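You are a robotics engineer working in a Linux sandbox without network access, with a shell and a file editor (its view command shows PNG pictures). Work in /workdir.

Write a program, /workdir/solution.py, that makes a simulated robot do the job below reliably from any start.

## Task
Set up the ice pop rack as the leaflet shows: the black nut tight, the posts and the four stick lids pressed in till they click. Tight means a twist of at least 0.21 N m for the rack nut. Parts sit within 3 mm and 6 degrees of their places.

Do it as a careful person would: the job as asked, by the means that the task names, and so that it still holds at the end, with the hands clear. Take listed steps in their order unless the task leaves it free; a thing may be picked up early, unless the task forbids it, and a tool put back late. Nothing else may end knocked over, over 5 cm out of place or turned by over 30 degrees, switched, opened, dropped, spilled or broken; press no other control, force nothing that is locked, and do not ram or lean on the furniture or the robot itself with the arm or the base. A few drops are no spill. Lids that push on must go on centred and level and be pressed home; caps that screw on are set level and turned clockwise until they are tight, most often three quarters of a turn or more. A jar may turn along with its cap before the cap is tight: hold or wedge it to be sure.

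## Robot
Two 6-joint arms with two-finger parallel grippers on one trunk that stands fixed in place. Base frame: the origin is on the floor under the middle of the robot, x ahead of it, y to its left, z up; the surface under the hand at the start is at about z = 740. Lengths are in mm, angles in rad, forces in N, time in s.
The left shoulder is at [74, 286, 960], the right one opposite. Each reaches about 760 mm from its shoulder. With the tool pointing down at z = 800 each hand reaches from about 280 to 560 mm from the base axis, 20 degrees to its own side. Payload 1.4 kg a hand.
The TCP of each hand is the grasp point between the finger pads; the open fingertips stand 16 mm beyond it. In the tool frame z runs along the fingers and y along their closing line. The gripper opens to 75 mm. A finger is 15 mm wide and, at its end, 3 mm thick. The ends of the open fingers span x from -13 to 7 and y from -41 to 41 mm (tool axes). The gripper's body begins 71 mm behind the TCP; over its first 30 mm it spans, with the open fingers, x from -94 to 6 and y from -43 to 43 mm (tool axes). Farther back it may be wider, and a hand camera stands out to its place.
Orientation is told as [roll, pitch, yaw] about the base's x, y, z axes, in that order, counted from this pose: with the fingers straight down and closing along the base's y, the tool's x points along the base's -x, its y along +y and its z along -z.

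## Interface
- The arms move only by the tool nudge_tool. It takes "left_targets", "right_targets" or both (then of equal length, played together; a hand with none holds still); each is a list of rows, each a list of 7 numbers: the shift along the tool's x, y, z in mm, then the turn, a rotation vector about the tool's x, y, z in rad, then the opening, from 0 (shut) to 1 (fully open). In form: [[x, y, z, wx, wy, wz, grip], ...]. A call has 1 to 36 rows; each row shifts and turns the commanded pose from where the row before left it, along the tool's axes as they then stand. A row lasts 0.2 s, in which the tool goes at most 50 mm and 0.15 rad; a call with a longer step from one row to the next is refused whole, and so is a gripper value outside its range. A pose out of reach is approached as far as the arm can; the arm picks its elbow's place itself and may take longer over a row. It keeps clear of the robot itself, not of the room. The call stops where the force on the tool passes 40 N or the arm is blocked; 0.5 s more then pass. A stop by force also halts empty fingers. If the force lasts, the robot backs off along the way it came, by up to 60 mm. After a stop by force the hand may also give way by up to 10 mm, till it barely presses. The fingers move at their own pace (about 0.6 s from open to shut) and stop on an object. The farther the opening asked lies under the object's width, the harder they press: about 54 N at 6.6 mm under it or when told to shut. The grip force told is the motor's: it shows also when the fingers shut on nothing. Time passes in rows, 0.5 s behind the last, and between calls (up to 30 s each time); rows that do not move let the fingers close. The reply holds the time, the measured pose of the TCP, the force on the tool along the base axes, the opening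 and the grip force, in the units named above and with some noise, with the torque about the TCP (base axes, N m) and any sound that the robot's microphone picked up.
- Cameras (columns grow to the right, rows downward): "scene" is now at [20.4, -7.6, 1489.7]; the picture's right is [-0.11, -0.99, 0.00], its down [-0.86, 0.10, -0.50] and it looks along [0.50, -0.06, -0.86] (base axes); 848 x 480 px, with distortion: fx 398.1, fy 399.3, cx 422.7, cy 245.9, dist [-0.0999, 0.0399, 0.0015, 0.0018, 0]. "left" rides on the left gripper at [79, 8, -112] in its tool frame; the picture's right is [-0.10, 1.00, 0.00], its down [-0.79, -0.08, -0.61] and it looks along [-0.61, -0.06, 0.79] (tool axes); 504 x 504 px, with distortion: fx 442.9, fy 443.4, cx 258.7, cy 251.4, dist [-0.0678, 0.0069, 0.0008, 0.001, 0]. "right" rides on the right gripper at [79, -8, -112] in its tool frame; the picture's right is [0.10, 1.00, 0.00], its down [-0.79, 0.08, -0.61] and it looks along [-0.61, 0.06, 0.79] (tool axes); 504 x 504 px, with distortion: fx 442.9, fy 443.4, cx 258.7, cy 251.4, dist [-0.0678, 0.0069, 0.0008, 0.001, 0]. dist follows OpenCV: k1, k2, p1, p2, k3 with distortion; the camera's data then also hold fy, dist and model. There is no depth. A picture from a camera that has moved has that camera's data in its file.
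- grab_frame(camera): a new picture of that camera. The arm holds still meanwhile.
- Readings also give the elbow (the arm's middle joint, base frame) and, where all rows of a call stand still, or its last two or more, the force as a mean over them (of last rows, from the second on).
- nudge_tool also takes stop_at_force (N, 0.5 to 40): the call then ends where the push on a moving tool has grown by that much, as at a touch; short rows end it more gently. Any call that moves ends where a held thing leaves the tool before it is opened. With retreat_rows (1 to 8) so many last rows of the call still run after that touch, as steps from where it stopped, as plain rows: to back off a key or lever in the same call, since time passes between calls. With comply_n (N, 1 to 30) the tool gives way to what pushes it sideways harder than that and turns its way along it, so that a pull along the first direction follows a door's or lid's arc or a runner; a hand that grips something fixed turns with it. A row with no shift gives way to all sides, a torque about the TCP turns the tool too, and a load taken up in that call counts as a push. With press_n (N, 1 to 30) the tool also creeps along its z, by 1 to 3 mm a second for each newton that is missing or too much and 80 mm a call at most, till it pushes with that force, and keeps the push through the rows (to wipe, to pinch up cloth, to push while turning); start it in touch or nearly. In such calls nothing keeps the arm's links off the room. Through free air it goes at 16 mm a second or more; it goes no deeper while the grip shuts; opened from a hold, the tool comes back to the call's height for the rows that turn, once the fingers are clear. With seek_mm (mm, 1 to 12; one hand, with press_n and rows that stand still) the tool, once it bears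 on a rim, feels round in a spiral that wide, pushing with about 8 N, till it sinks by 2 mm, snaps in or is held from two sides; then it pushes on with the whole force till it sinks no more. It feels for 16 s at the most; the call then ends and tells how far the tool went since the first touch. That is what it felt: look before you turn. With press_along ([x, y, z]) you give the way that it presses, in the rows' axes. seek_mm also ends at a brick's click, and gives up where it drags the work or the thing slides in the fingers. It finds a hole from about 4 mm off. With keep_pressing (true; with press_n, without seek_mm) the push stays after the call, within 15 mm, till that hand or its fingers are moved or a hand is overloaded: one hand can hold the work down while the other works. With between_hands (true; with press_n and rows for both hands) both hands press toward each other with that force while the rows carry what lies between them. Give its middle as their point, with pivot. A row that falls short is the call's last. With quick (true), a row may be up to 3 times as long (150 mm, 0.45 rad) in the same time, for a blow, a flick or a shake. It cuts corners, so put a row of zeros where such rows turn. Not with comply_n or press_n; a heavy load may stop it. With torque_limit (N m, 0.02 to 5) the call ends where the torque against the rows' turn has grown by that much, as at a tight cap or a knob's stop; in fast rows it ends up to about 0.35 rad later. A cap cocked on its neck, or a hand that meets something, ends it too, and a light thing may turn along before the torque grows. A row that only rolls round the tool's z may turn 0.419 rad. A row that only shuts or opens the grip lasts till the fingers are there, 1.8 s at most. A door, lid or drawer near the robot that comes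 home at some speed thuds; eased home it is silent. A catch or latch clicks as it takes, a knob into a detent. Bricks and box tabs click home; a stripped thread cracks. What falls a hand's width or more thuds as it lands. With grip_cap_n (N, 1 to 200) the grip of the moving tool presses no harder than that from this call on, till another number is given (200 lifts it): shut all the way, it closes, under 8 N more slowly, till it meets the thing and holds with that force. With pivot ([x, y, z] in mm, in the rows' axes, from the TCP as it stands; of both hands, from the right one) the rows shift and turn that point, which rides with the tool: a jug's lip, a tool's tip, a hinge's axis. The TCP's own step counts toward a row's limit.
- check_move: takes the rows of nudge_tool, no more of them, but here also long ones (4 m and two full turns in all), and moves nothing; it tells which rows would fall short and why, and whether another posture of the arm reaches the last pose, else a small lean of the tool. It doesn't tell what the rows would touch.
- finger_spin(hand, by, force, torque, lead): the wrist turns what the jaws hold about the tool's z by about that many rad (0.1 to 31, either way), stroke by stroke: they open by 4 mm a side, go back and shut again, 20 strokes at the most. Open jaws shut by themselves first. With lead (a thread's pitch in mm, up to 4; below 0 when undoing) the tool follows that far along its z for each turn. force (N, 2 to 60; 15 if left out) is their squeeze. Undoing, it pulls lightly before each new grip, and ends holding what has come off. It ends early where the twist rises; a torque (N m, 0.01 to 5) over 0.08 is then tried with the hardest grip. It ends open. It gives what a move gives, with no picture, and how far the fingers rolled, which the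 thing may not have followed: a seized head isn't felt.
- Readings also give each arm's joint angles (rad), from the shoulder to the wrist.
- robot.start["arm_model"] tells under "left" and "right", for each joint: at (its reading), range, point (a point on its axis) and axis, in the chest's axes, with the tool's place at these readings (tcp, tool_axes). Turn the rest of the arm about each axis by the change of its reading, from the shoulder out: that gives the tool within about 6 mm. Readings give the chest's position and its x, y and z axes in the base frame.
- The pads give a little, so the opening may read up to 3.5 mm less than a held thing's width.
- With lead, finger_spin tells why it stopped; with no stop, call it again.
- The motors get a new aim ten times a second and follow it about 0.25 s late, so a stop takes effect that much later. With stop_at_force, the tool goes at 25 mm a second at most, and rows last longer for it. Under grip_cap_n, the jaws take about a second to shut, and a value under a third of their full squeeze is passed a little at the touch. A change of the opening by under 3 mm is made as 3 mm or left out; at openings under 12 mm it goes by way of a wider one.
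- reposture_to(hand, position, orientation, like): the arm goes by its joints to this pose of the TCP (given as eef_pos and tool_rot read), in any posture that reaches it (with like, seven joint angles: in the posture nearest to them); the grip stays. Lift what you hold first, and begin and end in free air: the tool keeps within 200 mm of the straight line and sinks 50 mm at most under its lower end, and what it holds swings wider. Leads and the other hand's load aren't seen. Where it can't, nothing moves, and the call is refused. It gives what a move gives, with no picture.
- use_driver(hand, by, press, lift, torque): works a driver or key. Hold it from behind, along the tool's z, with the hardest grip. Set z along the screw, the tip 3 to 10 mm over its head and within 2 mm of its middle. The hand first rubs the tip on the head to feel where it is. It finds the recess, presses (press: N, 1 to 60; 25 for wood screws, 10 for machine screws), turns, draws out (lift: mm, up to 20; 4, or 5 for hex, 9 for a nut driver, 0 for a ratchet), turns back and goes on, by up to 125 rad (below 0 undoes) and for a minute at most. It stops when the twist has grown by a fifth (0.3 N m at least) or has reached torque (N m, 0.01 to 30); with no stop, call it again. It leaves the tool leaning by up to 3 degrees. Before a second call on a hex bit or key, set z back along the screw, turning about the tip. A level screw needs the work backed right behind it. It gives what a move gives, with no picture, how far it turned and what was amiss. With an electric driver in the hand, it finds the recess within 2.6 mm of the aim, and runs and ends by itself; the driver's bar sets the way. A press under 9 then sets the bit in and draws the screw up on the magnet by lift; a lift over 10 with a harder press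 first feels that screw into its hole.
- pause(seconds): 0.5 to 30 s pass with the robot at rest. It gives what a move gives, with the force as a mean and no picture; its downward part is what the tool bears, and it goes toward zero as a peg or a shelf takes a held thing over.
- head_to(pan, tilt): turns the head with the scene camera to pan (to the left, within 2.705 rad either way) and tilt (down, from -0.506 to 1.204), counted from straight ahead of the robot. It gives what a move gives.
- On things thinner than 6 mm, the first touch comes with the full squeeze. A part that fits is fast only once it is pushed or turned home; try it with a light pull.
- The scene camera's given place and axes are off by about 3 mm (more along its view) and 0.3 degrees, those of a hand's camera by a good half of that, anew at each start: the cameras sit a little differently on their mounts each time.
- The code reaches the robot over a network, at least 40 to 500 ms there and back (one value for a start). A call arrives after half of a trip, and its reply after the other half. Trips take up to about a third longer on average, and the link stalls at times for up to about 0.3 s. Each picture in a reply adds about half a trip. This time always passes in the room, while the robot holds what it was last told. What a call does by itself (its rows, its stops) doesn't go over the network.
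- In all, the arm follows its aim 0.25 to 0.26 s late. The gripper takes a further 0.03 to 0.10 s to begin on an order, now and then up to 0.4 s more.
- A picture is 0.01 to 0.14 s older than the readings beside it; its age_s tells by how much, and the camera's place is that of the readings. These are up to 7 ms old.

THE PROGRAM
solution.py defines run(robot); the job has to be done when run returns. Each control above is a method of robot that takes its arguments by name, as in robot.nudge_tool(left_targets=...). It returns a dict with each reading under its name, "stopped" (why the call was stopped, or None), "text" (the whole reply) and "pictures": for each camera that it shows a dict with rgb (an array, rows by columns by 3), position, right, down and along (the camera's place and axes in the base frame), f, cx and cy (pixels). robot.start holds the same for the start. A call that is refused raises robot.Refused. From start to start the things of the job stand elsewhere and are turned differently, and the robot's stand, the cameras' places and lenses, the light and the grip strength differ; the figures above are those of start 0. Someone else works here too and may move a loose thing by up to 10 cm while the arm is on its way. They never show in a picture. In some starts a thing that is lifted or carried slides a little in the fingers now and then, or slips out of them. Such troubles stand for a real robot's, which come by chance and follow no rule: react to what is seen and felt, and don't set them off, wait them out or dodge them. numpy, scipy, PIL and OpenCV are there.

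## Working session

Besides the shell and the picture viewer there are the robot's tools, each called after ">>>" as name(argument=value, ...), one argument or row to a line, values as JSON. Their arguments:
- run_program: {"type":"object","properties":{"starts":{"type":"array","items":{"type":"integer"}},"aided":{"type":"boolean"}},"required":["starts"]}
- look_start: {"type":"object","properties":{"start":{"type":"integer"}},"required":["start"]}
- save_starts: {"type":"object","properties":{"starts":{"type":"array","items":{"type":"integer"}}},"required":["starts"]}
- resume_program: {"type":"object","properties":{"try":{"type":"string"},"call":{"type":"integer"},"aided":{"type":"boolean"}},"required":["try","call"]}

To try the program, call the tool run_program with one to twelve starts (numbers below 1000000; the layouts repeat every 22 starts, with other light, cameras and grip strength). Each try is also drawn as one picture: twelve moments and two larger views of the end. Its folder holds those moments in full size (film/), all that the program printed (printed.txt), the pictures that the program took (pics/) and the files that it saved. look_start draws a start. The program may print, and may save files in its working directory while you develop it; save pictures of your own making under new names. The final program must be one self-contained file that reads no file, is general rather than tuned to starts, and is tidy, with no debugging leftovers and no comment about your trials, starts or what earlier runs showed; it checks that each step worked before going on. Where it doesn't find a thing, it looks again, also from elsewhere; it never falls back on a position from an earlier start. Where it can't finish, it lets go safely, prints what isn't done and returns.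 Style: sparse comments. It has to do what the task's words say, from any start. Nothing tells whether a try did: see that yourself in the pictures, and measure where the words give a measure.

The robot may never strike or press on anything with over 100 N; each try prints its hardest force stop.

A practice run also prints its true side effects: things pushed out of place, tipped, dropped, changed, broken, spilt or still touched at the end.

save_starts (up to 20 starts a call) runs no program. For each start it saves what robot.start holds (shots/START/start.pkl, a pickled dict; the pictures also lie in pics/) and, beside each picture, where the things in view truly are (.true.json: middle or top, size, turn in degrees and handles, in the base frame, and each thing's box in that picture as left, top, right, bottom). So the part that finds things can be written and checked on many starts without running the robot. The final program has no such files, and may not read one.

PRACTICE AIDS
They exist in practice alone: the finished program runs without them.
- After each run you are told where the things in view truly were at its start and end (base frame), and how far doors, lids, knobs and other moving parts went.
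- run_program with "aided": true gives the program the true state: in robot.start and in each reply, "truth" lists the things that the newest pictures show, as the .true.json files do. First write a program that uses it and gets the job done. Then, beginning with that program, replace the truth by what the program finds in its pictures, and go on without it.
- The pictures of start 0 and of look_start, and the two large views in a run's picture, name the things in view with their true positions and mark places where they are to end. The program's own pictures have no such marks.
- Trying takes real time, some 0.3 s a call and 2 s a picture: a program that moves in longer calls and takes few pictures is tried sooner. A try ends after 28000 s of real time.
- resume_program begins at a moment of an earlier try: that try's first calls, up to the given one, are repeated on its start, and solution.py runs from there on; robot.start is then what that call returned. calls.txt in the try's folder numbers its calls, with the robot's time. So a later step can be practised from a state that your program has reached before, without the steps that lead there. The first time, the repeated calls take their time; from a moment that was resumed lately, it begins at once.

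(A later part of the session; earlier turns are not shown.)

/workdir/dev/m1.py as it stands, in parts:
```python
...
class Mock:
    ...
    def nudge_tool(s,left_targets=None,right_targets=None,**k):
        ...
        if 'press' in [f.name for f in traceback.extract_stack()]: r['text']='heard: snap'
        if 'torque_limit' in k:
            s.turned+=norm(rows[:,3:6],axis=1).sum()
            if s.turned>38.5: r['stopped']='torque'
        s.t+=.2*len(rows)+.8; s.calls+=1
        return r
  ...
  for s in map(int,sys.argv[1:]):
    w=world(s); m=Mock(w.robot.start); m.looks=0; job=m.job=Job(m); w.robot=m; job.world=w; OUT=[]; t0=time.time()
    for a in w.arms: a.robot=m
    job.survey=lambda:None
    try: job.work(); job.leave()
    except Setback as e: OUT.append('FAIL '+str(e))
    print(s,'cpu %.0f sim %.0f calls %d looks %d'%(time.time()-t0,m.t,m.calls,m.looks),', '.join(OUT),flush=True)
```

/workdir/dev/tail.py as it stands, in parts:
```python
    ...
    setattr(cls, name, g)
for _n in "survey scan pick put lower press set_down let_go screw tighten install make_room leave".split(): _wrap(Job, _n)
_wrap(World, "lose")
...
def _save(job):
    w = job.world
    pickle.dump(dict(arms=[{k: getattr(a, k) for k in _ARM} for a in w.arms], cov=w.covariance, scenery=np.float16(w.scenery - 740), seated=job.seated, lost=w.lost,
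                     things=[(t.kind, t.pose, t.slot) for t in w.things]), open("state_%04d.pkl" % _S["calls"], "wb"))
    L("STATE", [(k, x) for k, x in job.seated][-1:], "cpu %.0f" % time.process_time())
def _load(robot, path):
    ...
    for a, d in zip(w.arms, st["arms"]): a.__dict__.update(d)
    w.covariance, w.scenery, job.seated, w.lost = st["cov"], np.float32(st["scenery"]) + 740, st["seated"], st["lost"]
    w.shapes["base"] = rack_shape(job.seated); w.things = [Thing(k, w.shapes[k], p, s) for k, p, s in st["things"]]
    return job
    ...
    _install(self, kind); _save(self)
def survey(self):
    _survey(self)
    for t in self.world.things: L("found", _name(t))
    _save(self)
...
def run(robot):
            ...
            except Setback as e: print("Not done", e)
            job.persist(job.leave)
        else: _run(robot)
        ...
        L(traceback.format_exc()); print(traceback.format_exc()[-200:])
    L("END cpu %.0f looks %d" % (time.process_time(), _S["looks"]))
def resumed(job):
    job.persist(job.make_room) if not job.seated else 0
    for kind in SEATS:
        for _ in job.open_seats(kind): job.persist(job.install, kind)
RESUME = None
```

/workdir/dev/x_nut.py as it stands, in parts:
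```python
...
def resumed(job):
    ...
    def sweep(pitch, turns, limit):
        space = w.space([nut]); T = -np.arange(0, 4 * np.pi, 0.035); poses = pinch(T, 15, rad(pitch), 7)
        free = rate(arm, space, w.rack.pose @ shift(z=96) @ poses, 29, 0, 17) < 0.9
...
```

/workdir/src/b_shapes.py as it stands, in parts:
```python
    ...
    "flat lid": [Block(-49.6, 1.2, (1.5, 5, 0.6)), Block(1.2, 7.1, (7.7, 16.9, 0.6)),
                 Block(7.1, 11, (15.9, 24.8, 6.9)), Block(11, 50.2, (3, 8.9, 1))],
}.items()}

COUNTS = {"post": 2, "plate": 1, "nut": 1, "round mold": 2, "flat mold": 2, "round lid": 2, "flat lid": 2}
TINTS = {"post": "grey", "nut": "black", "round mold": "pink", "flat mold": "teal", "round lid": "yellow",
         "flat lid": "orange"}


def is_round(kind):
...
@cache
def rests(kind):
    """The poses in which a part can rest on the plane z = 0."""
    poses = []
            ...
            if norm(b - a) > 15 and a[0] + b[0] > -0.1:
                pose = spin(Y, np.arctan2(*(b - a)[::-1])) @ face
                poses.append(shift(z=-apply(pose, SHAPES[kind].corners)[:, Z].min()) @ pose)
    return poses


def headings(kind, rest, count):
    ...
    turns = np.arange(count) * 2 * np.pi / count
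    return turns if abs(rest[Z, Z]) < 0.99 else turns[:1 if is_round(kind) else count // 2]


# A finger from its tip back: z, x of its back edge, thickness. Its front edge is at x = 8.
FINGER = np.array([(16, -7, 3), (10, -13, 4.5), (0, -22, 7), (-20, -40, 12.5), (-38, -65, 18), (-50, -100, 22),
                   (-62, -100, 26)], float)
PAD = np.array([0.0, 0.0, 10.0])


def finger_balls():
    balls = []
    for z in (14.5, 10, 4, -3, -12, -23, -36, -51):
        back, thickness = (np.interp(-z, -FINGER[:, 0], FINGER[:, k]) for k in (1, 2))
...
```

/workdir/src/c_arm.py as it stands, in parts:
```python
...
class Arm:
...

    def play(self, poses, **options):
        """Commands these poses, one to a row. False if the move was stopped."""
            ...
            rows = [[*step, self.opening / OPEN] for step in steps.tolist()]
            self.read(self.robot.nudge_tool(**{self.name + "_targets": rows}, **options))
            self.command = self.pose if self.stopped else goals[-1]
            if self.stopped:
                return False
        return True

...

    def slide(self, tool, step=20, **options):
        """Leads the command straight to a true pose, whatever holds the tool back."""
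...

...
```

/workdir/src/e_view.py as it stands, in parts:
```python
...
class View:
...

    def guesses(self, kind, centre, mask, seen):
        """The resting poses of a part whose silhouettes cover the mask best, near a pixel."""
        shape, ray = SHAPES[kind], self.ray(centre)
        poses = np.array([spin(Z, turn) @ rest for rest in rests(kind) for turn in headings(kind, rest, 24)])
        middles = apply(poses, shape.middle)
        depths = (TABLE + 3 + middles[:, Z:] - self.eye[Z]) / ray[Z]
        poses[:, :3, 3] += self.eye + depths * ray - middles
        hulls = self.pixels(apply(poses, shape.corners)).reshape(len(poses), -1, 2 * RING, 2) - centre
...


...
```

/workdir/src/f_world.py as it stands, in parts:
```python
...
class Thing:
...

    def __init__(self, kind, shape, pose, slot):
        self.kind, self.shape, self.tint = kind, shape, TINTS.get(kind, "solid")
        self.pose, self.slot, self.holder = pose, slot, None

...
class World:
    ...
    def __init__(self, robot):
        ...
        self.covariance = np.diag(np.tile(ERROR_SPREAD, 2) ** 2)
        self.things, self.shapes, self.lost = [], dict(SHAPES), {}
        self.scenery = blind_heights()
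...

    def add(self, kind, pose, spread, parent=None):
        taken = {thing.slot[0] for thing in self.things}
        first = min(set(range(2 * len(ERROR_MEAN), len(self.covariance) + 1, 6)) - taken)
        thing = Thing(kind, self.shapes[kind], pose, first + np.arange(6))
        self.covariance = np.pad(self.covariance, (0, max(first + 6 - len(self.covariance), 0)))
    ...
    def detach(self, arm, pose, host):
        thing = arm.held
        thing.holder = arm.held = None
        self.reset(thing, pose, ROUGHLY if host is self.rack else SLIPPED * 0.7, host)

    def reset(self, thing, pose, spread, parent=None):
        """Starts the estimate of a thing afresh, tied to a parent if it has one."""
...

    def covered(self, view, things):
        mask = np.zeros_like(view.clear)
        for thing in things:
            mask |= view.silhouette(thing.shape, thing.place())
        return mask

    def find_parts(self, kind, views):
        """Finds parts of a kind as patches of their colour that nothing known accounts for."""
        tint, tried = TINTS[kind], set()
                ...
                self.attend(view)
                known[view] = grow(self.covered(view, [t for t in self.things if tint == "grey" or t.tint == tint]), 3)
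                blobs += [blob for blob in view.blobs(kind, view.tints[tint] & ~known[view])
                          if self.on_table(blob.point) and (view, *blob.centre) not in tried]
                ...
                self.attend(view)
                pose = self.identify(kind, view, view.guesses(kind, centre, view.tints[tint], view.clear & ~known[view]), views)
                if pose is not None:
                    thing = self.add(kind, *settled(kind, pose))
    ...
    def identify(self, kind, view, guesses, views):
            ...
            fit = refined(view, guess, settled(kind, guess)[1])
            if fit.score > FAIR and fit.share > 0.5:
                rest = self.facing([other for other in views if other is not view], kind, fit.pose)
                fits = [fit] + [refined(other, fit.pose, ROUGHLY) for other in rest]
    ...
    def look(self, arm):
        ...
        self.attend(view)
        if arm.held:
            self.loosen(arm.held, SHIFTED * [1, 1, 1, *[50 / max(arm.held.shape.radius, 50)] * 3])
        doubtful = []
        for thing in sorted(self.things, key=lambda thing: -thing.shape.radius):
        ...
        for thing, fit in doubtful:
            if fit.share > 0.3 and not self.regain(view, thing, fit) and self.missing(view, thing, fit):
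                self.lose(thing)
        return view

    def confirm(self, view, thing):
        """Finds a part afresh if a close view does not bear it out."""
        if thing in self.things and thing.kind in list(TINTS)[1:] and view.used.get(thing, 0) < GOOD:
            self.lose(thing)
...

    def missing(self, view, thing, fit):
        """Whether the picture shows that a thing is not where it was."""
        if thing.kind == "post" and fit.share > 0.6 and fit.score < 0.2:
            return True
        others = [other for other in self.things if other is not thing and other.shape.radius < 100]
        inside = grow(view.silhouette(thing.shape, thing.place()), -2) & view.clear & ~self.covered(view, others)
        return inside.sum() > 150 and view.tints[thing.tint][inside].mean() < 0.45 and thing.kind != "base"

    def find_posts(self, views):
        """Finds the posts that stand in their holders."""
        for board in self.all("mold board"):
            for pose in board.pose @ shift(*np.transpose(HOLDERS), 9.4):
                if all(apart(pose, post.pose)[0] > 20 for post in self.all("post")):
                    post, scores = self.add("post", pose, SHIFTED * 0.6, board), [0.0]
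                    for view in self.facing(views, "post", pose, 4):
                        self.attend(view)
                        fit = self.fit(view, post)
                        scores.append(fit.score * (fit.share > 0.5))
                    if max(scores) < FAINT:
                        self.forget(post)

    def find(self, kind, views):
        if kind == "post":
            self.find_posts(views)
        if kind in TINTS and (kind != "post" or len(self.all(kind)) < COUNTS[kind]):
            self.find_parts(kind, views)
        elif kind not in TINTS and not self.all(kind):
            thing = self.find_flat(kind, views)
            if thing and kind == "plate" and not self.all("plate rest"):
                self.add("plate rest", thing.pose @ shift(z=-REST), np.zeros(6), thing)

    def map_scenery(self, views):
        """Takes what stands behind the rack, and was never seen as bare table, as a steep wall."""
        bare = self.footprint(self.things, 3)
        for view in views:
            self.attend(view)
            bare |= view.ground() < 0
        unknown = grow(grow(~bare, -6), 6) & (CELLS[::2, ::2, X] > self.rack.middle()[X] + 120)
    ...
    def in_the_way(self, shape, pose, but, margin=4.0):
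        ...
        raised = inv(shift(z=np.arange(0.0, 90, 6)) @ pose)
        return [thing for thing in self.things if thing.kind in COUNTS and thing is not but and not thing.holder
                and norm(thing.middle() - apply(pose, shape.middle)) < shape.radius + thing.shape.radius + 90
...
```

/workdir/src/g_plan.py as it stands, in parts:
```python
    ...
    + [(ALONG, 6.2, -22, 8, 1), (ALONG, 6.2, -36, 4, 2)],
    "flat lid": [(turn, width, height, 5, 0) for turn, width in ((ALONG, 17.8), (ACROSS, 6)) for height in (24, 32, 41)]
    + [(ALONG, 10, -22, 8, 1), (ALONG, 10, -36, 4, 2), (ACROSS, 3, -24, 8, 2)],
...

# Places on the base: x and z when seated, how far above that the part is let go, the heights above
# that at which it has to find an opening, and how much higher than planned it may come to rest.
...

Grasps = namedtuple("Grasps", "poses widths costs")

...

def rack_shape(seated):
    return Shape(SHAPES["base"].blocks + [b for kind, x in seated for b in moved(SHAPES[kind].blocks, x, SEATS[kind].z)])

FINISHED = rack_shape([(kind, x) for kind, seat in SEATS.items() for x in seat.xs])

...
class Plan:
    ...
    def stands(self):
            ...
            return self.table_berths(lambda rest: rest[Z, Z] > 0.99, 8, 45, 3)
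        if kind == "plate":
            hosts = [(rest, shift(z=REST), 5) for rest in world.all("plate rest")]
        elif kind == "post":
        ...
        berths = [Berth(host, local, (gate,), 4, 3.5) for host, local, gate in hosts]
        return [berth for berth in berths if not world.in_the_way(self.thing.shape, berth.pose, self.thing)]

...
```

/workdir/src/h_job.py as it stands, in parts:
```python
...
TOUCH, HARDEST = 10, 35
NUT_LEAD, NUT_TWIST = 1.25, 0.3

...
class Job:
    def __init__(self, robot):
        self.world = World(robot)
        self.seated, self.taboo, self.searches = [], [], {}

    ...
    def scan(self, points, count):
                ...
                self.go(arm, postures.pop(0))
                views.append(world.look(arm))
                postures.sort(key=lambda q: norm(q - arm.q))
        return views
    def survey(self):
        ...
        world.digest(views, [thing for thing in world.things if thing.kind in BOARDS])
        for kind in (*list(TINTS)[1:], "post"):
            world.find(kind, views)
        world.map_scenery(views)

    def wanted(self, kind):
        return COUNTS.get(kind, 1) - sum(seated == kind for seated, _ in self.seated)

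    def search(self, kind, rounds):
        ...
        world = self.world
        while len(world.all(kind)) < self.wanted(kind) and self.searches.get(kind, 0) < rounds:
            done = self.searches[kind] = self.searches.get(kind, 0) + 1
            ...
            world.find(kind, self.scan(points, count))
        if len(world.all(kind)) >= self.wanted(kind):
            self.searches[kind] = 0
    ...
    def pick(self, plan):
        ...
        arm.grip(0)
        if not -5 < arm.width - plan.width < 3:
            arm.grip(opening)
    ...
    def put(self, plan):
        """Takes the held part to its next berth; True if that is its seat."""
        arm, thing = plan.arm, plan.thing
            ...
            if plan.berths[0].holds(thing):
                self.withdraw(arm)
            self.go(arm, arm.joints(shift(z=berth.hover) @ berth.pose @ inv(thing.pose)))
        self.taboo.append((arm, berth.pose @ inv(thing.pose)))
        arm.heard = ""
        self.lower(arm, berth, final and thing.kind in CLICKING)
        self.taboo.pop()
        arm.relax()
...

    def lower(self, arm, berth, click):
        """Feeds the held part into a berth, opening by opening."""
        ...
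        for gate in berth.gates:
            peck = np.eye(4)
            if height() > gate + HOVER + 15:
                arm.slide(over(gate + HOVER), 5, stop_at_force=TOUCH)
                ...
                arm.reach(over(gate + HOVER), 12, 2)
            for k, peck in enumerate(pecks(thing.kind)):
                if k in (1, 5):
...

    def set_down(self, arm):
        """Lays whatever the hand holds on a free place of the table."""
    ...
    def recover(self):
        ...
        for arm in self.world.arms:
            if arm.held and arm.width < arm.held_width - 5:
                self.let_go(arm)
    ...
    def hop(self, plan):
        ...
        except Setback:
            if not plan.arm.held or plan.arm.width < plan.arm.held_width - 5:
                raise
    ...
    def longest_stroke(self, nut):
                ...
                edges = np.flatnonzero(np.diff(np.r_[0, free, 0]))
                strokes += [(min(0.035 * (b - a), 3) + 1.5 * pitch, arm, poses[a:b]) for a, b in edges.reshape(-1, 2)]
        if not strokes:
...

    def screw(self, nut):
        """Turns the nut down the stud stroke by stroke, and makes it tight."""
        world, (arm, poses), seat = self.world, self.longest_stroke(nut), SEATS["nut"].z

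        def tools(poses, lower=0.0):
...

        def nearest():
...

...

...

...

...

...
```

```bash
cd /workdir; python - <<'EOF'
import re
def sub(path, old, new, count=1):
    s = open(path).read(); assert s.count(old) >= 1, (path, old); 
    if count == 1: assert s.count(old) == 1, (path, old, s.count(old))
    open(path, "w").write(s.replace(old, new))
B, C, E, F, G, H = ["src/%s.py" % n for n in "b_shapes c_arm e_view f_world g_plan h_job".split()]

# ---- shapes
sub(B, "Block(11, 50.2, (3, 8.9, 1))]", "Block(11, 49.8, (3.9, 8.9, 2.5))]")
sub(B, '''COUNTS = {"post": 2, "plate": 1, "nut": 1, "round mold": 2, "flat mold": 2, "round lid": 2, "flat lid": 2}
TINTS = {"post": "grey", "nut": "black", "round mold": "pink", "flat mold": "teal", "round lid": "yellow",
         "flat lid": "orange"}

''', '''TINTS = {"nut": "black", "round mold": "pink", "flat mold": "teal", "round lid": "yellow", "flat lid": "orange",
         "post": "grey"}

# Places on the base, in the leaflet's order: x and z when seated, how far above that the part is let go, the
# heights above that at which it has to find an opening, and the height under which it counts as in.
Seat = namedtuple("Seat", "xs z drop gates stall")
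SEATS = {
    "post": Seat((-POST_X, POST_X), 10, 2.5, (8.5,), 4),
    "plate": Seat((0.0,), 88, 0, (18, 9.5), 3.5),
    "nut": Seat((0.0,), 93, 7, (6,), 3),
    "round mold": Seat((-ROUND_X, ROUND_X), 17, 8, (68,), 20),
    "flat mold": Seat((-FLAT_X, FLAT_X), 17, 8, (68,), 20),
    "round lid": Seat((-ROUND_X, ROUND_X), 97.9, 2, (55, 4), 1.5),
    "flat lid": Seat((-FLAT_X, FLAT_X), 97.9, 2, (55, 4), 1.5),
}
CLICKING = ("post", "round lid", "flat lid")


def rack_shape(seated):
    return Shape(SHAPES["base"].blocks + [b for kind, x in seated for b in moved(SHAPES[kind].blocks, x, SEATS[kind].z)])


@cache
def held_shape(kind, width):
    """A flat lid gives while it is held by the edges of its handle."""
    if kind == "flat lid" and 12 < width < 17:
        return Shape(SHAPES[kind].blocks, np.diag([1, width / 17, 1]))
    return SHAPES[kind]

''')
sub(B, '''    return turns if abs(rest[Z, Z]) < 0.99 else turns[:1 if is_round(kind) else count // 2]
''', '''    return turns if abs(rest[Z, Z]) < 0.99 else turns[:1 if is_round(kind) else count // 2]


@cache
def attitudes(kind, tumbled):
    """Poses of a part on the plane z = 0 in all headings: at rest, or also tumbled against something."""
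    poses = list(rests(kind))
    if tumbled:
        leans, rolls = lattice(rad(np.arange(20, 170, 20)), np.arange(1 if is_round(kind) else 4) * np.pi / 4)
        poses += [on_plane(kind, pose) for pose in spin(Y, leans) @ spin(Z, rolls)]
    return np.array([spin(Z, turn) @ pose for pose in poses for turn in headings(kind, pose, 24)])
''')
sub(B, '''                pose = spin(Y, np.arctan2(*(b - a)[::-1])) @ face
                poses.append(shift(z=-apply(pose, SHAPES[kind].corners)[:, Z].min()) @ pose)
''', '''                poses.append(on_plane(kind, spin(Y, np.arctan2(*(b - a)[::-1])) @ face))
''')
sub(B, '''@cache
def rests(kind):''', '''def on_plane(kind, pose):
    return shift(z=-apply(pose, SHAPES[kind].corners)[:, Z].min()) @ pose


@cache
def rests(kind):''')

# ---- arm
sub(C, '''            self.read(self.robot.nudge_tool(**{self.name + "_targets": rows}, **options))
''', '''            try:
                self.read(self.robot.nudge_tool(**{self.name + "_targets": rows}, **options))
            except self.robot.Refused as refusal:
                raise Setback(f"a move was refused: {refusal}") from None
''')
sub(C, '''    def play(self, poses, **options):''', '''    def shut(self):
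        return self.width < 0.8

    def holding(self):
        """Whether the jaws still stand as they did on taking the part."""
        return self.held and not self.shut() and abs(self.width - self.held_width) < 5

    def clicked(self):
        return "snap" in self.heard

    def play(self, poses, **options):''')

# ---- view
sub(E, '''    def guesses(self, kind, centre, mask, seen):
        """The resting poses of a part whose silhouettes cover the mask best, near a pixel."""
        shape, ray = SHAPES[kind], self.ray(centre)
        poses = np.array([spin(Z, turn) @ rest for rest in rests(kind) for turn in headings(kind, rest, 24)])
        middles = apply(poses, shape.middle)
        depths = (TABLE + 3 + middles[:, Z:] - self.eye[Z]) / ray[Z]
''', '''    def guesses(self, kind, centre, mask, seen, tumbled, floor):
        """The poses of a part on a floor whose silhouettes cover the mask best, near a pixel."""
        shape, ray, poses = SHAPES[kind], self.ray(centre), attitudes(kind, tumbled).copy()
        middles = apply(poses, shape.middle)
        depths = np.maximum((floor + middles[:, Z:] - self.eye[Z]) / ray[Z], 80)
''')

# ---- world
sub(F, "self.things, self.shapes, self.lost = [], dict(SHAPES), {}", "self.things, self.seated, self.lost = [], [], {}")
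sub(F, "thing = Thing(kind, self.shapes[kind], pose, first + np.arange(6))", "thing = Thing(kind, pose, first + np.arange(6))")
sub(F, '''    def __init__(self, kind, shape, pose, slot):
        self.kind, self.shape, self.tint = kind, shape, TINTS.get(kind, "solid")''', '''    def __init__(self, kind, pose, slot):
        self.kind, self.shape, self.tint = kind, SHAPES[kind], TINTS.get(kind, "solid")''')
sub(F, '''    def add(self, kind, pose, spread, parent=None):''', '''    def seat(self, kind, x):
        return self.rack.pose @ shift(x, 0, SEATS[kind].z)

    def open_seats(self, kind):
        return [x for x in SEATS[kind].xs if (kind, x) not in self.seated]

    def short_of(self, kind):
        return len(self.all(kind)) < (len(self.open_seats(kind)) if kind in SEATS else 1)

    def holders(self, kind):
        """Where a part can stand off the rack: the host, the pose on it, and how deep it sits."""
        if kind == "plate":
            return [(rest, shift(z=REST), 5) for rest in self.all("plate rest")]
        if kind == "post":
            return [(board, shift(*at, 9.4), 10) for board in self.all("mold board") for at in HOLDERS]
        return [(board, shift(*at, 64.8) @ spin(Z, turn), 51) for board in self.all("lid board")
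                for at in TUBES for turn in headings(kind, np.eye(4), 12) if "lid" in kind]

    def standing(self, kind):
        """The hosts and poses of a part that stands in a holder, or loose in an open seat."""
        return ([(host, host.pose @ local) for host, local, _ in self.holders(kind)]
                + [(self.rack, self.seat(kind, x) @ shift(z=SEATS[kind].drop / 2)) for x in self.open_seats(kind)])

    def join(self, thing, x):
        """Makes a seated part a piece of the rack."""
        self.seated.append((thing.kind, x))
        self.forget(thing)
        self.rack.shape = rack_shape(self.seated)

    def add(self, kind, pose, spread, parent=None):''')
sub(F, '''        thing.holder = arm.held = None
''', '''        thing.holder, arm.held, thing.shape = None, None, SHAPES[thing.kind]
''')
sub(F, '''    def covered(self, view, things):
        mask = np.zeros_like(view.clear)
        for thing in things:
            mask |= view.silhouette(thing.shape, thing.place())
        return mask

    def find_parts(self, kind, views):
''', '''    def covered(self, view, kind):
        """Where known things show in the colour of a kind."""
        mask = np.zeros_like(view.clear)
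        for thing in self.things:
            if kind in (thing.kind, "post"):
                mask |= view.silhouette(thing.shape, thing.place())
        for x in set(SEATS[kind].xs) - set(self.open_seats(kind)):
            mask |= view.silhouette(SHAPES[kind], self.seat(kind, x))
        return grow(mask, 3)

    def find_parts(self, kind, views, tumbled, floor):
''')
sub(F, '''                known[view] = grow(self.covered(view, [t for t in self.things if tint == "grey" or t.tint == tint]), 3)
''', '''                known[view] = self.covered(view, kind)
''')
sub(F, '''                pose = self.identify(kind, view, view.guesses(kind, centre, view.tints[tint], view.clear & ~known[view]), views)
''', '''                guesses = view.guesses(kind, centre, view.tints[tint], view.clear & ~known[view], tumbled, floor)
                guesses += [pose for _, pose in self.standing(kind) if lookup(view.silhouette(SHAPES[kind], pose), centre)]
                pose = self.identify(kind, view, guesses, views)
''')
sub(F, "if fit.score > FAIR and fit.share > 0.5:\n                rest", "if fit.score > FAIR and fit.share > 0.42:\n                rest")
sub(F, '''        if arm.held:
            self.loosen(''', '''        if arm.held:
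            arm.held.shape = held_shape(arm.held.kind, round(arm.width * 5) / 5)
            self.loosen(''')
sub(F, '''and self.missing(view, thing, fit):
                self.lose(thing)''', '''and self.missing(view, thing, fit):
                if thing.holder:
                    raise Setback(f"the {thing.kind} has turned in the hand")
                self.lose(thing)''')
sub(F, "thing.kind in list(TINTS)[1:] and", 'thing.kind in TINTS and thing.kind != "post" and')
s = open(F).read()
a, b = s.index("    def missing(self"), s.index("    def map_scenery")
s = s[:a] + '''    def missing(self, view, thing, fit):
        """Whether the picture shows that a thing is not where it was."""
        if thing.kind == "post" and fit.share > 0.6 and fit.score < 0.2:
            return True
        pose = thing.place()
        points = apply(pose, thing.shape.balls[:, :3])
        for other, at in self.in_front(view, thing.shape, pose, thing):
            points = points[~other.hides(apply(inv(at), points), apply(inv(at), view.eye))]
        uv = view.pixels(points)
        uv = uv[lookup(grow(view.silhouette(thing.shape, pose), -2) & view.clear, uv)]
        return len(uv) > 8 and lookup(view.tints[thing.tint], uv).mean() < 0.45 and thing.kind != "base"

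    def find_posts(self, views):
        """Finds the posts that stand in holders or sockets, grey on grey."""
        for host, pose in self.standing("post"):
            if self.short_of("post") and all(apart(pose, post.pose)[0] > 20 for post in self.all("post")):
                post, scores = self.add("post", pose, SHIFTED * 0.6, host), [0.0]
                for view in self.facing(views, "post", pose, 4):
                    self.attend(view)
                    fit = self.fit(view, post)
                    scores.append(fit.score * (fit.share > 0.5))
                if max(scores) < (FAIR if host is self.rack else FAINT):
                    self.forget(post)

    def find(self, kind, views):
        if kind == "post":
            self.find_posts(views)
        if kind in TINTS:
            for tumbled, floor in ((False, 3), (True, 5), (True, 95)):
                if self.short_of(kind):
                    self.find_parts(kind, views, tumbled, TABLE + floor)
        elif self.short_of(kind):
            thing = self.find_flat(kind, views)
            if thing and kind == "plate" and not self.all("plate rest"):
                self.add("plate rest", thing.pose @ shift(z=-REST), np.zeros(6), thing)

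''' + s[b:]
s = s.replace("thing.kind in COUNTS and", "thing.kind in SEATS and")
open(F, "w").write(s)

# ---- plan
s = open(G).read()
a, b = s.index("# Places on the base"), s.index("Grasps = namedtuple")
s = s[:a] + s[b:]
a, b = s.index("def rack_shape"), s.index("FINISHED =")
s = s[:a] + s[b:]
open(G, "w").write(s)
sub(G, '''[(turn, width, height, 5, 0) for turn, width in ((ALONG, 17.8), (ACROSS, 6)) for height in (24, 32, 41)]''',
 '''[(ACROSS, 8, height, 5, 0) for height in (24, 32, 41)] + [(ALONG, 17.8, height, 5, 0.7) for height in (24, 32, 41)]''')
s = open(G).read()
a, b = s.index('        if kind == "plate":\n            hosts'), s.index("        return [berth for berth in berths if not world.in_the_way")
s = s[:a] + "        berths = [Berth(host, local, (depth,), 4, 3.5) for host, local, depth in world.holders(kind)]\n" + s[b:]
open(G, "w").write(s)

# ---- job
sub(H, "NUT_LEAD, NUT_TWIST = 1.25, 0.3", "NUT_LEAD, NUT_TWIST, NUT_STEP = 1.25, 0.42, 0.035")
sub(H, "self.seated, self.taboo, self.searches = [], [], {}", "self.taboo, self.searches = [], {}")
sub(H, '''    def survey(self):
        world''', '''    def survey(self):
        """Looks all over the table and finds the loose parts afresh."""
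        world''')
sub(H, '''        for kind in (*list(TINTS)[1:], "post"):
            world.find(kind, views)
        world.map_scenery(views)

    def wanted(self, kind):
        return COUNTS.get(kind, 1) - sum(seated == kind for seated, _ in self.seated)
''', '''        world.things = [thing for thing in world.things if thing.kind not in TINTS]
        for kind in TINTS:
            world.find(kind, views)
        world.map_scenery(views)
''')
sub(H, "while len(world.all(kind)) < self.wanted(kind) and", "while world.short_of(kind) and")
sub(H, "if len(world.all(kind)) >= self.wanted(kind):", "if not world.short_of(kind):")
sub(H, '''        thing = arm.held
        self.world.look(arm)
        if not arm.held or arm.width < arm.held_width - 5:
            raise Setback(f"the {thing.kind} is no longer in the hand")
''', '''        if not arm.holding():
            raise Setback(f"the {arm.held.kind} has slipped")
        self.world.look(arm)
''')
sub(H, "if not -5 < arm.width - plan.width < 3:", "if arm.shut() or not -5 < arm.width - plan.width < 3:")
sub(H, '''"""Takes the held part to its next berth; True if that is its seat."""''', '''"""Takes the held part to its next berth; True if that has seated it."""''')
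sub(H, '''        self.lower(arm, berth, final and thing.kind in CLICKING)
''', '''        self.lower(arm, berth)
        if final and thing.kind in CLICKING:
            self.press(arm)
''')
sub(H, '''        self.withdraw(arm)
        return final
''', '''        self.withdraw(arm)
        return final or berth.host is self.world.rack and arm.clicked()
''')
sub(H, "def lower(self, arm, berth, click):", "def lower(self, arm, berth):")
s = open(H).read()
a, b = s.index("            for k, peck in enumerate(pecks(thing.kind)):"), s.index("    def set_down")
s = s[:a] + '''            for k, peck in enumerate(pecks(thing.kind)[:None if berth.host else 1]):
                if k in (1, 5):
                    self.inspect(arm)
                arm.reach(over(gate + 3), 8, 1.2)
                arm.slide(over(max(gate - 7, -2)), 4, stop_at_force=TOUCH)
                if last and gate > 5 and 1 < height() < gate - 2.5:
                    arm.slide(over(-1), 5, stop_at_force=TOUCH)
                if not arm.holding():
                    raise Setback(f"the {thing.kind} has slipped")
                if height() < (berth.stall if last else gate - 2.5) or arm.clicked():
                    break
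                arm.relax()
            else:
                raise Setback(f"the {thing.kind} does not go in")
            if berth.host:
                self.world.loosen(berth.host, BUMPED)

    def press(self, arm):
        """Pushes straight down, harder and harder, until it clicks."""
        start = arm.tool()
        for _ in range(12):
            if arm.clicked() or arm.force[Z] > HARDEST - 3 or apart(start, arm.tool())[0] > 14:
                break
            more = np.r_[0.5 * arm.force[:2], -min(7, HARDEST - arm.force[Z])]
            aim = solve(arm.side, arm.command) + arm.yielding(arm.q, more)
            if not arm.play(paced(straight(arm.command, chain(arm.side, aim)[6]), 6)):
                break
        arm.relax()
        if not arm.clicked():
            raise Setback(f"the {arm.held.kind} does not click")

''' + s[b:]
s = s.replace("            peck = np.eye(4)\n", "            peck, last = np.eye(4), gate == berth.gates[-1]\n")
s = s.replace("if arm.held and arm.width < arm.held_width - 5:", "if arm.held and arm.shut():")
s = s.replace("if not plan.arm.held or plan.arm.width < plan.arm.held_width - 5:", "if not plan.arm.holding():")
a, b = s.index("    def screw(self"), s.index("    def plan(self")
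s = s[:a] + '''    def screw(self, nut):
        """Turns the nut down the stud stroke by stroke in a light grip, and makes it tight."""
        world, (arm, poses), seat = self.world, self.longest_stroke(nut), SEATS["nut"].z

        def tools(lower=0.0):
            return world.rack.pose @ shift(z=height - lower) @ poses

        def go_back():
            """Lets go and returns to the start of the stroke; tells how far it had come."""
            k = apart(arm.tool(), tools())[1].argmin()
            arm.grip(46)
            arm.follow(tools()[max(k - 2, 0)::-4])
            arm.reach(tools()[0], 12, 2)
            return k * NUT_STEP

        height, tight = nut.pose[Z, 3] - world.rack.pose[Z, 3], False
        self.go(arm, arm.joints(tools()[0] @ shift(z=-APPROACH)))
        world.look(arm)
        arm.grip(46)
        arm.reach(tools()[0], 12, 2)
        for _ in range(int(60 / (NUT_STEP * len(poses))) + 6):
            arm.grip(0, 8)
            if not 24 < arm.width < 33:
                arm.grip(46)
                raise Setback("the fingers missed the nut")
            free = arm.follow(tools(1.5)[3::4], torque_limit=0.15)
            height = max(height - NUT_LEAD * go_back() / (2 * np.pi), seat)
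            if height == seat or not free:
                tight = self.tighten(arm, tools(1.5))
                if tight:
                    break
                go_back()
        arm.grip(46)
        self.withdraw(arm)
        world.reset(nut, world.rack.pose @ shift(z=height), ROUGHLY, world.rack)
        if not tight:
            raise Setback("the nut does not get tight")
        return arm

    def tighten(self, arm, tools):
        """Turns the nut in short steps in a firm grip, and reads the twist after each; True once it is tight."""
        arm.grip(0)
        twists = [0.0]
        for k in range(3, len(tools), 3):
            if not arm.follow(tools[[k - 1, k]]):
                break
            twists.append(arm.torque[Z])
            if min(twists[-2:]) > NUT_TWIST or len(twists) > 6 and np.mean(twists[-4:]) < 0.09:
                break
        return min(twists[-2:]) > NUT_TWIST

    # ------------------------------------------------------------ the leaflet's steps

''' + s[b:]
s = s.replace("-np.arange(0, 4 * np.pi, 0.035)", "-np.arange(0, 4 * np.pi, NUT_STEP)").replace("min(0.035 * (b - a), 3)", "min(NUT_STEP * (b - a), 3)")
s = s.replace("for at in self.open_seats(kind) if at != x or kind in CLICKING]", "for at in self.world.open_seats(kind)\n                 if at != x or kind in CLICKING]")
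s = s.replace("self.world.all(kind), self.open_seats(kind)", "self.world.all(kind), self.world.open_seats(kind)")
a = s.index("        world.look(arm)\n        miss = ")
s = s[:a] + '''        x = min(world.open_seats(kind), key=lambda at: apart(world.seat(kind, at), thing.pose)[0])
        if kind not in CLICKING:
            self.check(arm, thing, x)
        world.join(thing, x)

    def check(self, arm, thing, x):
        """Makes sure by sight that a part sits in its seat."""
        world = self.world
        if thing not in world.look(arm).used and thing in world.things:
            self.scan(apply(thing.pose, thing.shape.balls[:, :3]), 2)
        miss = offset(thing.shape, world.seat(thing.kind, x), thing.pose)
        if thing not in world.things or norm(miss[:3]) > 3.5 or lean(thing.pose) > rad(6):
            raise Setback(f"the {thing.kind} does not sit right")

    def persist(self, step, *args):
        """Tries a step again after each setback, and now and then looks at everything afresh."""
        for attempt in range(1, 13):
            try:
                self.recover()
                if attempt % 4 == 0 and step == self.install:
                    self.survey()
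                return step(*args)
            except Setback as setback:
                reason = setback
        raise reason

    def work(self):
        self.persist(self.survey)
        self.persist(self.make_room)
        for kind, seat in SEATS.items():
            for _ in seat.xs:
                self.persist(self.install, kind)


def run(robot):
    job = Job(robot)
    try:
        job.work()
    except Setback as reason:
        undone = [kind for kind in SEATS for _ in job.world.open_seats(kind)]
        print(f"Not done: {', '.join(undone)} ({reason}).")
    try:
        job.persist(job.park)
    except Setback as reason:
        print(f"The arms are not parked ({reason}).")
'''
open(H, "w").write(s)
sub(C, '''    def slide(self, tool, step=20''', '''    def follow(self, tools, **options):
        return self.play([self.command_for(tool) for tool in tools], **options)

    def slide(self, tool, step=20''')

# ---- dev tail
T = "dev/tail.py"; s = open(T).read()
s = s.replace("install make_room leave", "install make_room check").replace("seated=job.seated", "seated=w.seated").replace("for k, x in job.seated]", "for k, x in w.seated]")
s = s.replace("w.scenery, job.seated, w.lost", "w.scenery, w.seated, w.lost")
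s = s.replace('''w.shapes["base"] = rack_shape(job.seated); w.things = [Thing(k, w.shapes[k], p, s) for k, p, s in st["things"]]''', '''w.things = [Thing(k, p, s) for k, p, s in st["things"]]; w.rack.shape = rack_shape(w.seated)''')
s = s.replace("job.persist(job.leave)", "job.persist(job.park)").replace("if not job.seated else", "if not job.world.seated else").replace("job.open_seats", "job.world.open_seats")
s = s.replace('''L("END cpu %.0f looks %d" % (time.process_time(), _S["looks"]))''', '''L("END cpu %.0f looks %d rss %d" % (time.process_time(), _S["looks"], __import__("resource").getrusage(0).ru_maxrss / 1024))''')
open(T, "w").write(s)
EOF
sh dev/build.sh dev/tail.py; cat dev/p1.py dev/m2.py dev/h.py dev/v5.py dev/sv.py dev/par.sh
```

```text
2192 solution.py
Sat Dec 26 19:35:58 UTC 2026
# offline planner check on the surveyed worlds (cached)
from v2 import *
import os,h
def world(s):
    f=f'/workdir/dev/w{s}.pkl'; st,_=survey(s); w=World(Fake(st))
    if not os.path.exists(f):
        w,views=load(s)
        for kind in ('base','mold board','lid board','plate'): w.find_flat(kind,views)
        w.digest(views,w.things)
        for kind in list(TINTS)[1:]: w.find_parts(kind,views)
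        w.map_scenery(views)
        pickle.dump(([(t.kind,t.pose) for t in w.things],[a.error for a in w.arms],np.float16(w.scenery-740)),open(f,'wb')); w=World(Fake(st))
    T,E,sc=pickle.load(open(f,'rb')); w.scenery=np.float32(sc)+740
    for a,e in zip(w.arms,E): a.error=e
    for k,p in T: w.add(k,p,ROUGHLY)
    for at in HOLDERS: w.add('post',w.all('mold board')[0].pose@shift(*at,9.4),ROUGHLY)
    w.add('plate rest',w.all('plate')[0].pose@shift(z=-REST),ROUGHLY)
    return w
def journey(w,thing,x,spare,aside=False):
    out=''; rack=w.all('base')[0]
    for hop in range(5):
        p=Plan(w,thing,seat_berth(rack,thing.kind,x),spare,[],aside)
        if np.isinf(p.cost): return out+'FAIL',False
        tool=thing.pose@p.grasp; old=thing.pose; thing.pose=inv(p.grasp); thing.holder=p.arm
        b,final=p.berth_for(p.arm); thing.holder=None; thing.pose=b.pose
        out+='%s%s%.0f(%.1f)>%s '%(p.arm.name[0].upper(),'~'*int(p.skew[0,0]*p.skew[1,1]<.99)+('%.0f:'%p.width if thing.kind=='plate' else ''),np.degrees(np.arccos(-p.grasp[2,2])),p.cost,'' if final else b.host.kind[:4] if b.host else 'lie' if lean(b.pose)>.1 else 'stand')
        if final or aside: return out,True
    return out+'LOOP',False
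if __name__=='__main__':
  for s in map(int,sys.argv[1:]):
    w=world(s); rack=w.all('base')[0]; t0=time.time(); L=[]
    for kind,seat in SEATS.items():
        if kind in('post','plate'):
            o=rack if kind=='post' else w.all('plate')[0]
            for t in w.in_the_way(o.shape,o.pose,o): L.append('clear %s %s'%(t.kind,journey(w,t,SEATS[t.kind].xs[0],[],True)[0]))
        xs=list(seat.xs)
        while xs:
            sp=lambda x:[seat_berth(rack,kind,o,3) for o in xs if o!=x]
            C={x:min([(Plan(w,t,seat_berth(rack,kind,x),sp(x),[]).cost,i) for i,t in enumerate(w.all(kind))]) for x in xs}
            x=max(xs,key=lambda x:C[x]); t=w.all(kind)[C[x][1]]
            o,ok=journey(w,t,x,sp(x)); L.append(kind.replace('round ','r').replace('flat ','f')+' '+o); xs.remove(x); w.forget(t)
            rack.shape=Shape(rack.shape.blocks+moved(t.shape.blocks,x,seat.z))
    print(s,'%.0fs'%(time.time()-t0),'| '.join(L),flush=True)
# replay a survey through the built solution.py (with tail) to catch errors
import sys,os; sys.path.insert(0,'/workdir/dev'); os.makedirs('/tmp/m2',exist_ok=True); os.chdir('/tmp/m2')
from sv import *
st,log=survey(int(sys.argv[1])); exec(open("/workdir/solution.py").read())
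class R:
    start=st; Refused=type('R',(Exception,),{})
    def grab_frame(s,camera): return {'pictures':{camera:s.cur['pic']}}
r=_Robot(R()); job=Job(r)
def scan(points,count):
    views=[]
    for l in log:
        a=job.world.arms[l['hand']=='right']; a.pose=chain(a.side,l['q'])[6]; r.r.cur=l; views.append(job.world.look(a))
    return views
job.scan=scan; job.survey()
w=job.world
for l in log:
    a=w.arms[l['hand']=='right']; a.pose=chain(a.side,l['q'])[6]; r.r.cur=l; _S['calls']+=0; w.look(a)
"offline harness"
import sys,time; sys.path.insert(0,'/workdir/dev')
import glob
exec('\n'.join(open(f).read() for f in sorted(glob.glob('/workdir/src/[a-z]_*.py'))))
from sv import *
np.set_printoptions(suppress=True,linewidth=170,precision=2)
class Fake:
    def __init__(s,st): s.start=st
def draw(view,im,shape,pose,others=(),col=(255,0,0),k=1):
    o,_=view.outline(shape,pose,others,500)
    for p in view.pixels(apply(pose,o.points)): cv2.circle(im,tuple(np.int32(((p+.5)*k-.5)*8)),5,col,-1,cv2.LINE_AA,3)
NAMES={'mold plate':'plate','round pop mold':'round mold','flat pop mold':'flat mold','rack post':'post','rack nut':'nut','round stick lid':'round lid','flat stick lid':'flat lid','rack base':'base'}
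from v2 import *
import v2
def evaluate(s):
    t0=time.time(); w,views=load(s); out=[]
    for kind in ('base','mold board','lid board','plate'):
        if not w.find_flat(kind,views): out.append('NO '+kind)
    if not w.all('base'): return w,views,out
    w.digest(views,w.things)
    for kind in list(TINTS)[1:]: w.find_parts(kind,views)
    T=[t for t in truths(s) if t['name'] not in('ice pop rack leaflet','plate rest','rack post') and NAMES.get(t['name'],t['name']) in SHAPES]
    b=w.all('base')[0]; tb=[t for t in T if t['name']=='rack base'][0]
    A=shift(*tb['centre'][:2],0)@spin(Z,(rad(tb['yaw'])-heading(b.pose)+np.pi/2)%np.pi-np.pi/2)@shift(*-b.middle()[:2],0)
    left=list(w.things); errs=[]
    for t in T:
        k=NAMES.get(t['name'],t['name']); c=[(norm(apply(A,x.middle())-t['centre']),i) for i,x in enumerate(left) if x.kind==k]
        if not c or min(c)[0]>30: out.append(f'MISS {k} {t["centre"]} {t["tilt"]}'); continue
        x=left.pop(min(c)[1]); e=apply(A,x.middle())-t['centre']; dt=np.degrees(lean(x.pose))-t['tilt']; errs.append(norm(e))
        if norm(e)>9 or abs(dt)>5: out.append(f'{k} e{e.round(0)} tilt{dt:.0f} n{sum(x in v.used for v in views)}')
    out+=[f'EXTRA {x.kind} {x.middle().round()}' for x in left]
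    return w,views,[f'{time.time()-t0:.0f}s med {np.median(errs):.1f}']+out
if __name__=='__main__':
    for s in map(int,sys.argv[1:]):
        w,views,out=evaluate(s); print(s,'; '.join(out),flush=True)
    if len(sys.argv)==2: show(w,views)
import pickle,glob,cv2,numpy as np
def survey(s):
    st,log=pickle.load(open(glob.glob(f'/workdir/runs/01[01]_start{s}/survey.pkl')[0],'rb'))
    for p in list(st['pictures'].values())+[l['pic'] for l in log]: p['rgb']=cv2.imdecode(p['rgb'],1)
    return st,log
def truths(s):
    st,log=survey(s); out={}
    for tr in [st['truth']]+[l['truth'] for l in log]:
        for t in (tr['things'] if isinstance(tr,dict) else tr): out[t['name'],tuple(t['centre'])]=t
    return sorted(out.values(),key=lambda t:t['name'])
def sheet(ims,cols,path,size=None):
    if size: ims=[cv2.resize(i,(size,size),interpolation=cv2.INTER_AREA) for i in ims]
    ims=list(ims)+[np.zeros_like(ims[0])]*(-len(ims)%cols)
    cv2.imwrite(path,np.vstack([np.hstack(ims[i:i+cols]) for i in range(0,len(ims),cols)])[...,::-1])
export OMP_NUM_THREADS=1 OPENBLAS_NUM_THREADS=1
python $1 0 1 2 3 4 5 6 7 8 9 > o0.txt 2>&1 & python $1 10 11 12 13 14 15 16 17 18 19 > o1.txt 2>&1; wait; cat o0.txt o1.txt
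```

```bash
cd /workdir; python - <<'EOF'
def sub(path, old, new):
    s = open(path).read(); assert s.count(old) == 1, (path, old, s.count(old))
    open(path, "w").write(s.replace(old, new))
F = "src/f_world.py"
sub(F, '''        """The hosts and poses of a part that stands in a holder, or loose in an open seat."""
        return ([(host, host.pose @ local) for host, local, _ in self.holders(kind)]
                + [(self.rack, self.seat(kind, x) @ shift(z=SEATS[kind].drop / 2)) for x in self.open_seats(kind)])
''', '''        """The hosts and poses of a part that stands in a holder or, when its turn has come, loose in a seat."""
        places = [(host, host.pose @ local) for host, local, _ in self.holders(kind)]
        if kind == next(filter(self.open_seats, SEATS)):
            places += [(self.rack, self.seat(kind, x) @ shift(z=SEATS[kind].drop / 2)) for x in self.open_seats(kind)]
        return places
''')
for f in ("dev/v5.py", "dev/p1.py"):
    s = open(f).read().replace("for kind in list(TINTS)[1:]: w.find_parts(kind,views)", "for kind in list(TINTS)[:-1]: w.find(kind,views)"); open(f, "w").write(s)
s = open("dev/m1.py").read()
s = s.replace("""        if 'torque_limit' in k:
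            s.turned+=norm(rows[:,3:6],axis=1).sum()
            if s.turned>38.5: r['stopped']='torque'
""", """        tight='tighten' in [f.name for f in traceback.extract_stack()]
        if 'torque_limit' in k or tight:
            s.turned+=norm(rows[:,3:6],axis=1).sum()
            if s.turned>37.5 and not tight: r['stopped']='torque'
        r[n+'_torque']=[0,0,max(s.turned-37.5,0)*.5*tight]
        if 'screw' in [f.name for f in traceback.extract_stack()] and not rows[-1,6]: r[n+'_grip_width']=28.6
""").replace("job.leave()", "job.park()").replace("w=world(s); m=Mock", "w=world(s); w.seated=[]; m=Mock")
s = s.replace("print(s,'cpu %.0f", "print(s,'rss',__import__('resource').getrusage(0).ru_maxrss//1024,'cpu %.0f")
open("dev/m1.py", "w").write(s)
EOF
cd dev; timeout 570 sh par.sh v5.py
```

```text
0 21s med 1.1
1 23s med 1.7
2 23s med 1.8
3 23s med 1.9
4 22s med 3.9
5 21s med 2.7
6 23s med 1.8
7 22s med 1.9
8 23s med 3.2
9 20s med 1.8
10 22s med 2.5
11 20s med 2.3
12 22s med 1.7
13 20s med 1.4
14 20s med 1.7
15 22s med 2.5
16 23s med 2.3
17 20s med 3.4
18 21s med 1.8
19 22s med 3.1
```

```bash
cd /workdir/dev; timeout 575 sh par.sh m1.py | cut -c1-420
```

```text
0 rss 156 cpu 52 sim 763 calls 343 looks 69 post R30, post L10, plate R25, nut R10, rmold L20, rmold L40, fmold R60, fmold L70, rlid R90, rlid R10, rlid R150, rlid R80, rlid L20, flid R110, flid R80, flid R20, flid R120, flid R80, flid R10
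1 rss 159 cpu 39 sim 789 calls 361 looks 71 post L40, post R10, post L10, plate L25, nut L20, rmold R20, rmold L20, fmold L40, fmold L30, rlid R60, rlid L20, rlid R100, rlid R60, rlid R10, flid R90, flid L80, flid L10, flid R140, flid R80, flid R10
2 rss 169 cpu 34 sim 712 calls 320 looks 63 post L40, post R10, post L10, plate R25, nut L20, rmold R20, rmold R20, fmold L40, fmold L20, rlid R10, rlid R70, rlid R10, flid R70, flid R20, flid R140, flid R80, flid R10
3 rss 170 cpu 43 sim 768 calls 333 looks 66 flid L110, post L30, post L10, plate L25, nut L20, rmold R10, rmold L0, fmold L10, fmold L30, rlid R60, rlid L10, rlid R110, rlid R60, rlid R10, flid L80, flid R20, flid R70, flid R20
4 rss 173 cpu 42 sim 787 calls 370 looks 68 flid R50, flid R~150, post L30, post L10, plate L25, nut L20, rmold L30, rmold L20, fmold L30, fmold R30, rlid L80, rlid R20, rlid R60, rlid R80, rlid L20, flid L50, flid L20, flid R80, flid R20
5 rss 177 cpu 48 sim 838 calls 390 looks 73 post R60, post R10, post L20, plate R42, nut L40, rmold L50, rmold L50, fmold L50, fmold R40, rlid R60, rlid R60, rlid R30, rlid R150, rlid L80, rlid R20, flid R60, flid R40, flid L80, flid L80, flid R20
6 rss 177 cpu 51 sim 839 calls 386 looks 74 fmold R~40, post L30, post L10, rlid R150, plate L25, nut L10, rmold R20, rmold L10, fmold R20, fmold L10, rlid R80, rlid R10, rlid R130, rlid L60, rlid L10, flid R80, flid R40, flid L10, flid R60, flid R80, flid R10
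7 rss 180 cpu 43 sim 756 calls 330 looks 65 flid R80, post L30, post L10, plate L25, nut R0, rmold L20, rmold L30, fmold L40, fmold L40, rlid R80, rlid R10, rlid R90, rlid R60, rlid R10, flid R20, flid R~80, flid L80, flid R10
8 rss 182 cpu 40 sim 829 calls 388 looks 72 post L40, post R10, post L10, rlid R70, plate R33, nut L20, rmold R20, rmold L20, fmold L50, fmold L20, rlid R60, rlid R20, rlid R90, rlid L20, flid R80, flid L80, flid R20, flid R140, flid L80, flid L20
9 rss 183 cpu 38 sim 735 calls 327 looks 65 flid R100, post R20, post L10, plate R25, nut R0, rmold R10, rmold R40, fmold L50, fmold L20, rlid R60, rlid R10, rlid R80, rlid R10, flid R80, flid R10, flid R90, flid R80, flid R10
Traceback (most recent call last):
  File "/workdir/dev/m1.py", line 42, in <module>
    try: job.work(); job.park()
         ~~~~~~~~^^
  File "<string>", line 2087, in work
  File "<string>", line 2077, in persist
  File "/workdir/dev/m1.py", line 34, in install
    try: _rec(self,kind)
         ~~~~^^^^^^^^^^^
  File "<string>", line 2048, in install
  File "<string>", line 1759, in search
  File "<string>", line 1356, in find
  File "<string>", line 1255, in find_parts
  File "<string>", line 1124, in attend
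AttributeError: 'types.SimpleNamespace' object has no attribute 'arm'
```

```bash
cd /workdir/dev; python - <<'EOF'
s=open('m1.py').read()
s=s.replace("    except Setback as e: OUT.append('FAIL '+str(e))","    except Exception as e: OUT.append('FAIL '+repr(e))")
open('m1.py','w').write(s)
EOF
export OMP_NUM_THREADS=1 OPENBLAS_NUM_THREADS=1; (python m1.py 10 11 12 13 14 > o0.txt 2>&1 & python m1.py 15 16 17 18 19 > o1.txt 2>&1; wait; cat o0.txt o1.txt | cut -c1-520)
```

```text
10 rss 179 cpu 29 sim 519 calls 224 looks 43 post L10, post L10, plate L25, nut L0, rmold L10, rmold L~80, fmold L20, fmold L20, rlid L60, rlid R10, rlid R90, !!there is no place for the round lid as it is held, FAIL AttributeError("'types.SimpleNamespace' object has no attribute 'arm'")
11 rss 185 cpu 29 sim 718 calls 316 looks 63 post L30, post L10, plate L25, nut L20, rmold L20, rmold L10, fmold L30, fmold L10, rlid R70, rlid R10, rlid R110, rlid R60, rlid R10, flid R80, flid R20, flid R60, flid R10
12 rss 185 cpu 20 sim 421 calls 179 looks 29 post R20, post L10, rlid R60, plate R17, nut R10, rmold R20, rmold L50, fmold L20, !!the flat mold cannot be brought to its place, !!the flat mold cannot be brought to its place, !!the flat mold cannot be brought to its place, !!the flat mold cannot be brought to its place, !!the flat mold cannot be brought to its place, !!the flat mold cannot be brought to its place, !!the flat mold cannot be brought to its place, !!the flat mold cannot be brought to its place, !!the fl
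13 rss 185 cpu 39 sim 827 calls 360 looks 72 post R20, post L10, rlid R90, plate L25, nut R50, rmold R0, rmold L40, fmold R10, fmold L100, fmold R40, rlid R60, rlid R10, rlid R70, rlid R10, flid R70, flid L80, flid R10, flid R100, flid R80, flid R10
14 rss 185 cpu 30 sim 733 calls 330 looks 65 post R30, post L10, plate L25, nut R40, rmold R0, rmold R0, fmold L40, fmold L0, rlid R110, rlid R60, rlid R10, rlid R120, rlid R60, rlid R10, flid R80, flid R10, flid R80, flid R10
15 rss 194 cpu 78 sim 518 calls 242 looks 46 post L30, post L10, flid R60, plate R25, nut L50, rmold L30, rmold L20, fmold L40, fmold L30, rlid R90, !!something stands too close to the round lid, rlid R90, !!something stands too close to the round lid, rlid R90, !!something stands too close to the round lid, rlid R90, !!something stands too close to the round lid, rlid R90, !!something stands too close to the round lid, rlid R90, !!something stands too close to the round lid, rlid R90, !!something stands too close 
16 rss 194 cpu 33 sim 789 calls 360 looks 70 post L20, post L10, plate L25, nut L10, rmold L20, rmold L20, fmold R20, fmold L10, rlid R90, rlid L20, rlid R100, rlid R60, rlid L10, flid R100, flid R80, flid L20, flid L150, flid R80, flid R10
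17 rss 194 cpu 31 sim 767 calls 343 looks 69 post L10, post L10, rlid R70, plate L25, nut L0, rmold L10, rmold L0, fmold L20, fmold L40, rlid R20, rlid R40, rlid R10, flid R110, flid R80, flid R40, flid L10, flid R150, flid R80, flid R10
18 rss 194 cpu 34 sim 766 calls 342 looks 68 post R30, post L10, plate L25, nut R20, rmold L40, rmold L120, rmold L50, fmold R20, fmold R0, rlid R60, rlid R10, rlid R80, rlid R10, flid R110, flid R80, flid R10, flid R140, flid L80, flid L20
19 rss 194 cpu 41 sim 806 calls 368 looks 74 fmold R40, post R40, post R10, post L10, plate R17, nut L20, rmold R30, rmold L20, fmold R30, fmold L40, rlid R60, rlid R60, rlid R20, rlid R80, rlid R10, flid R110, flid R80, flid R20, flid R100, flid R80, flid R10
```

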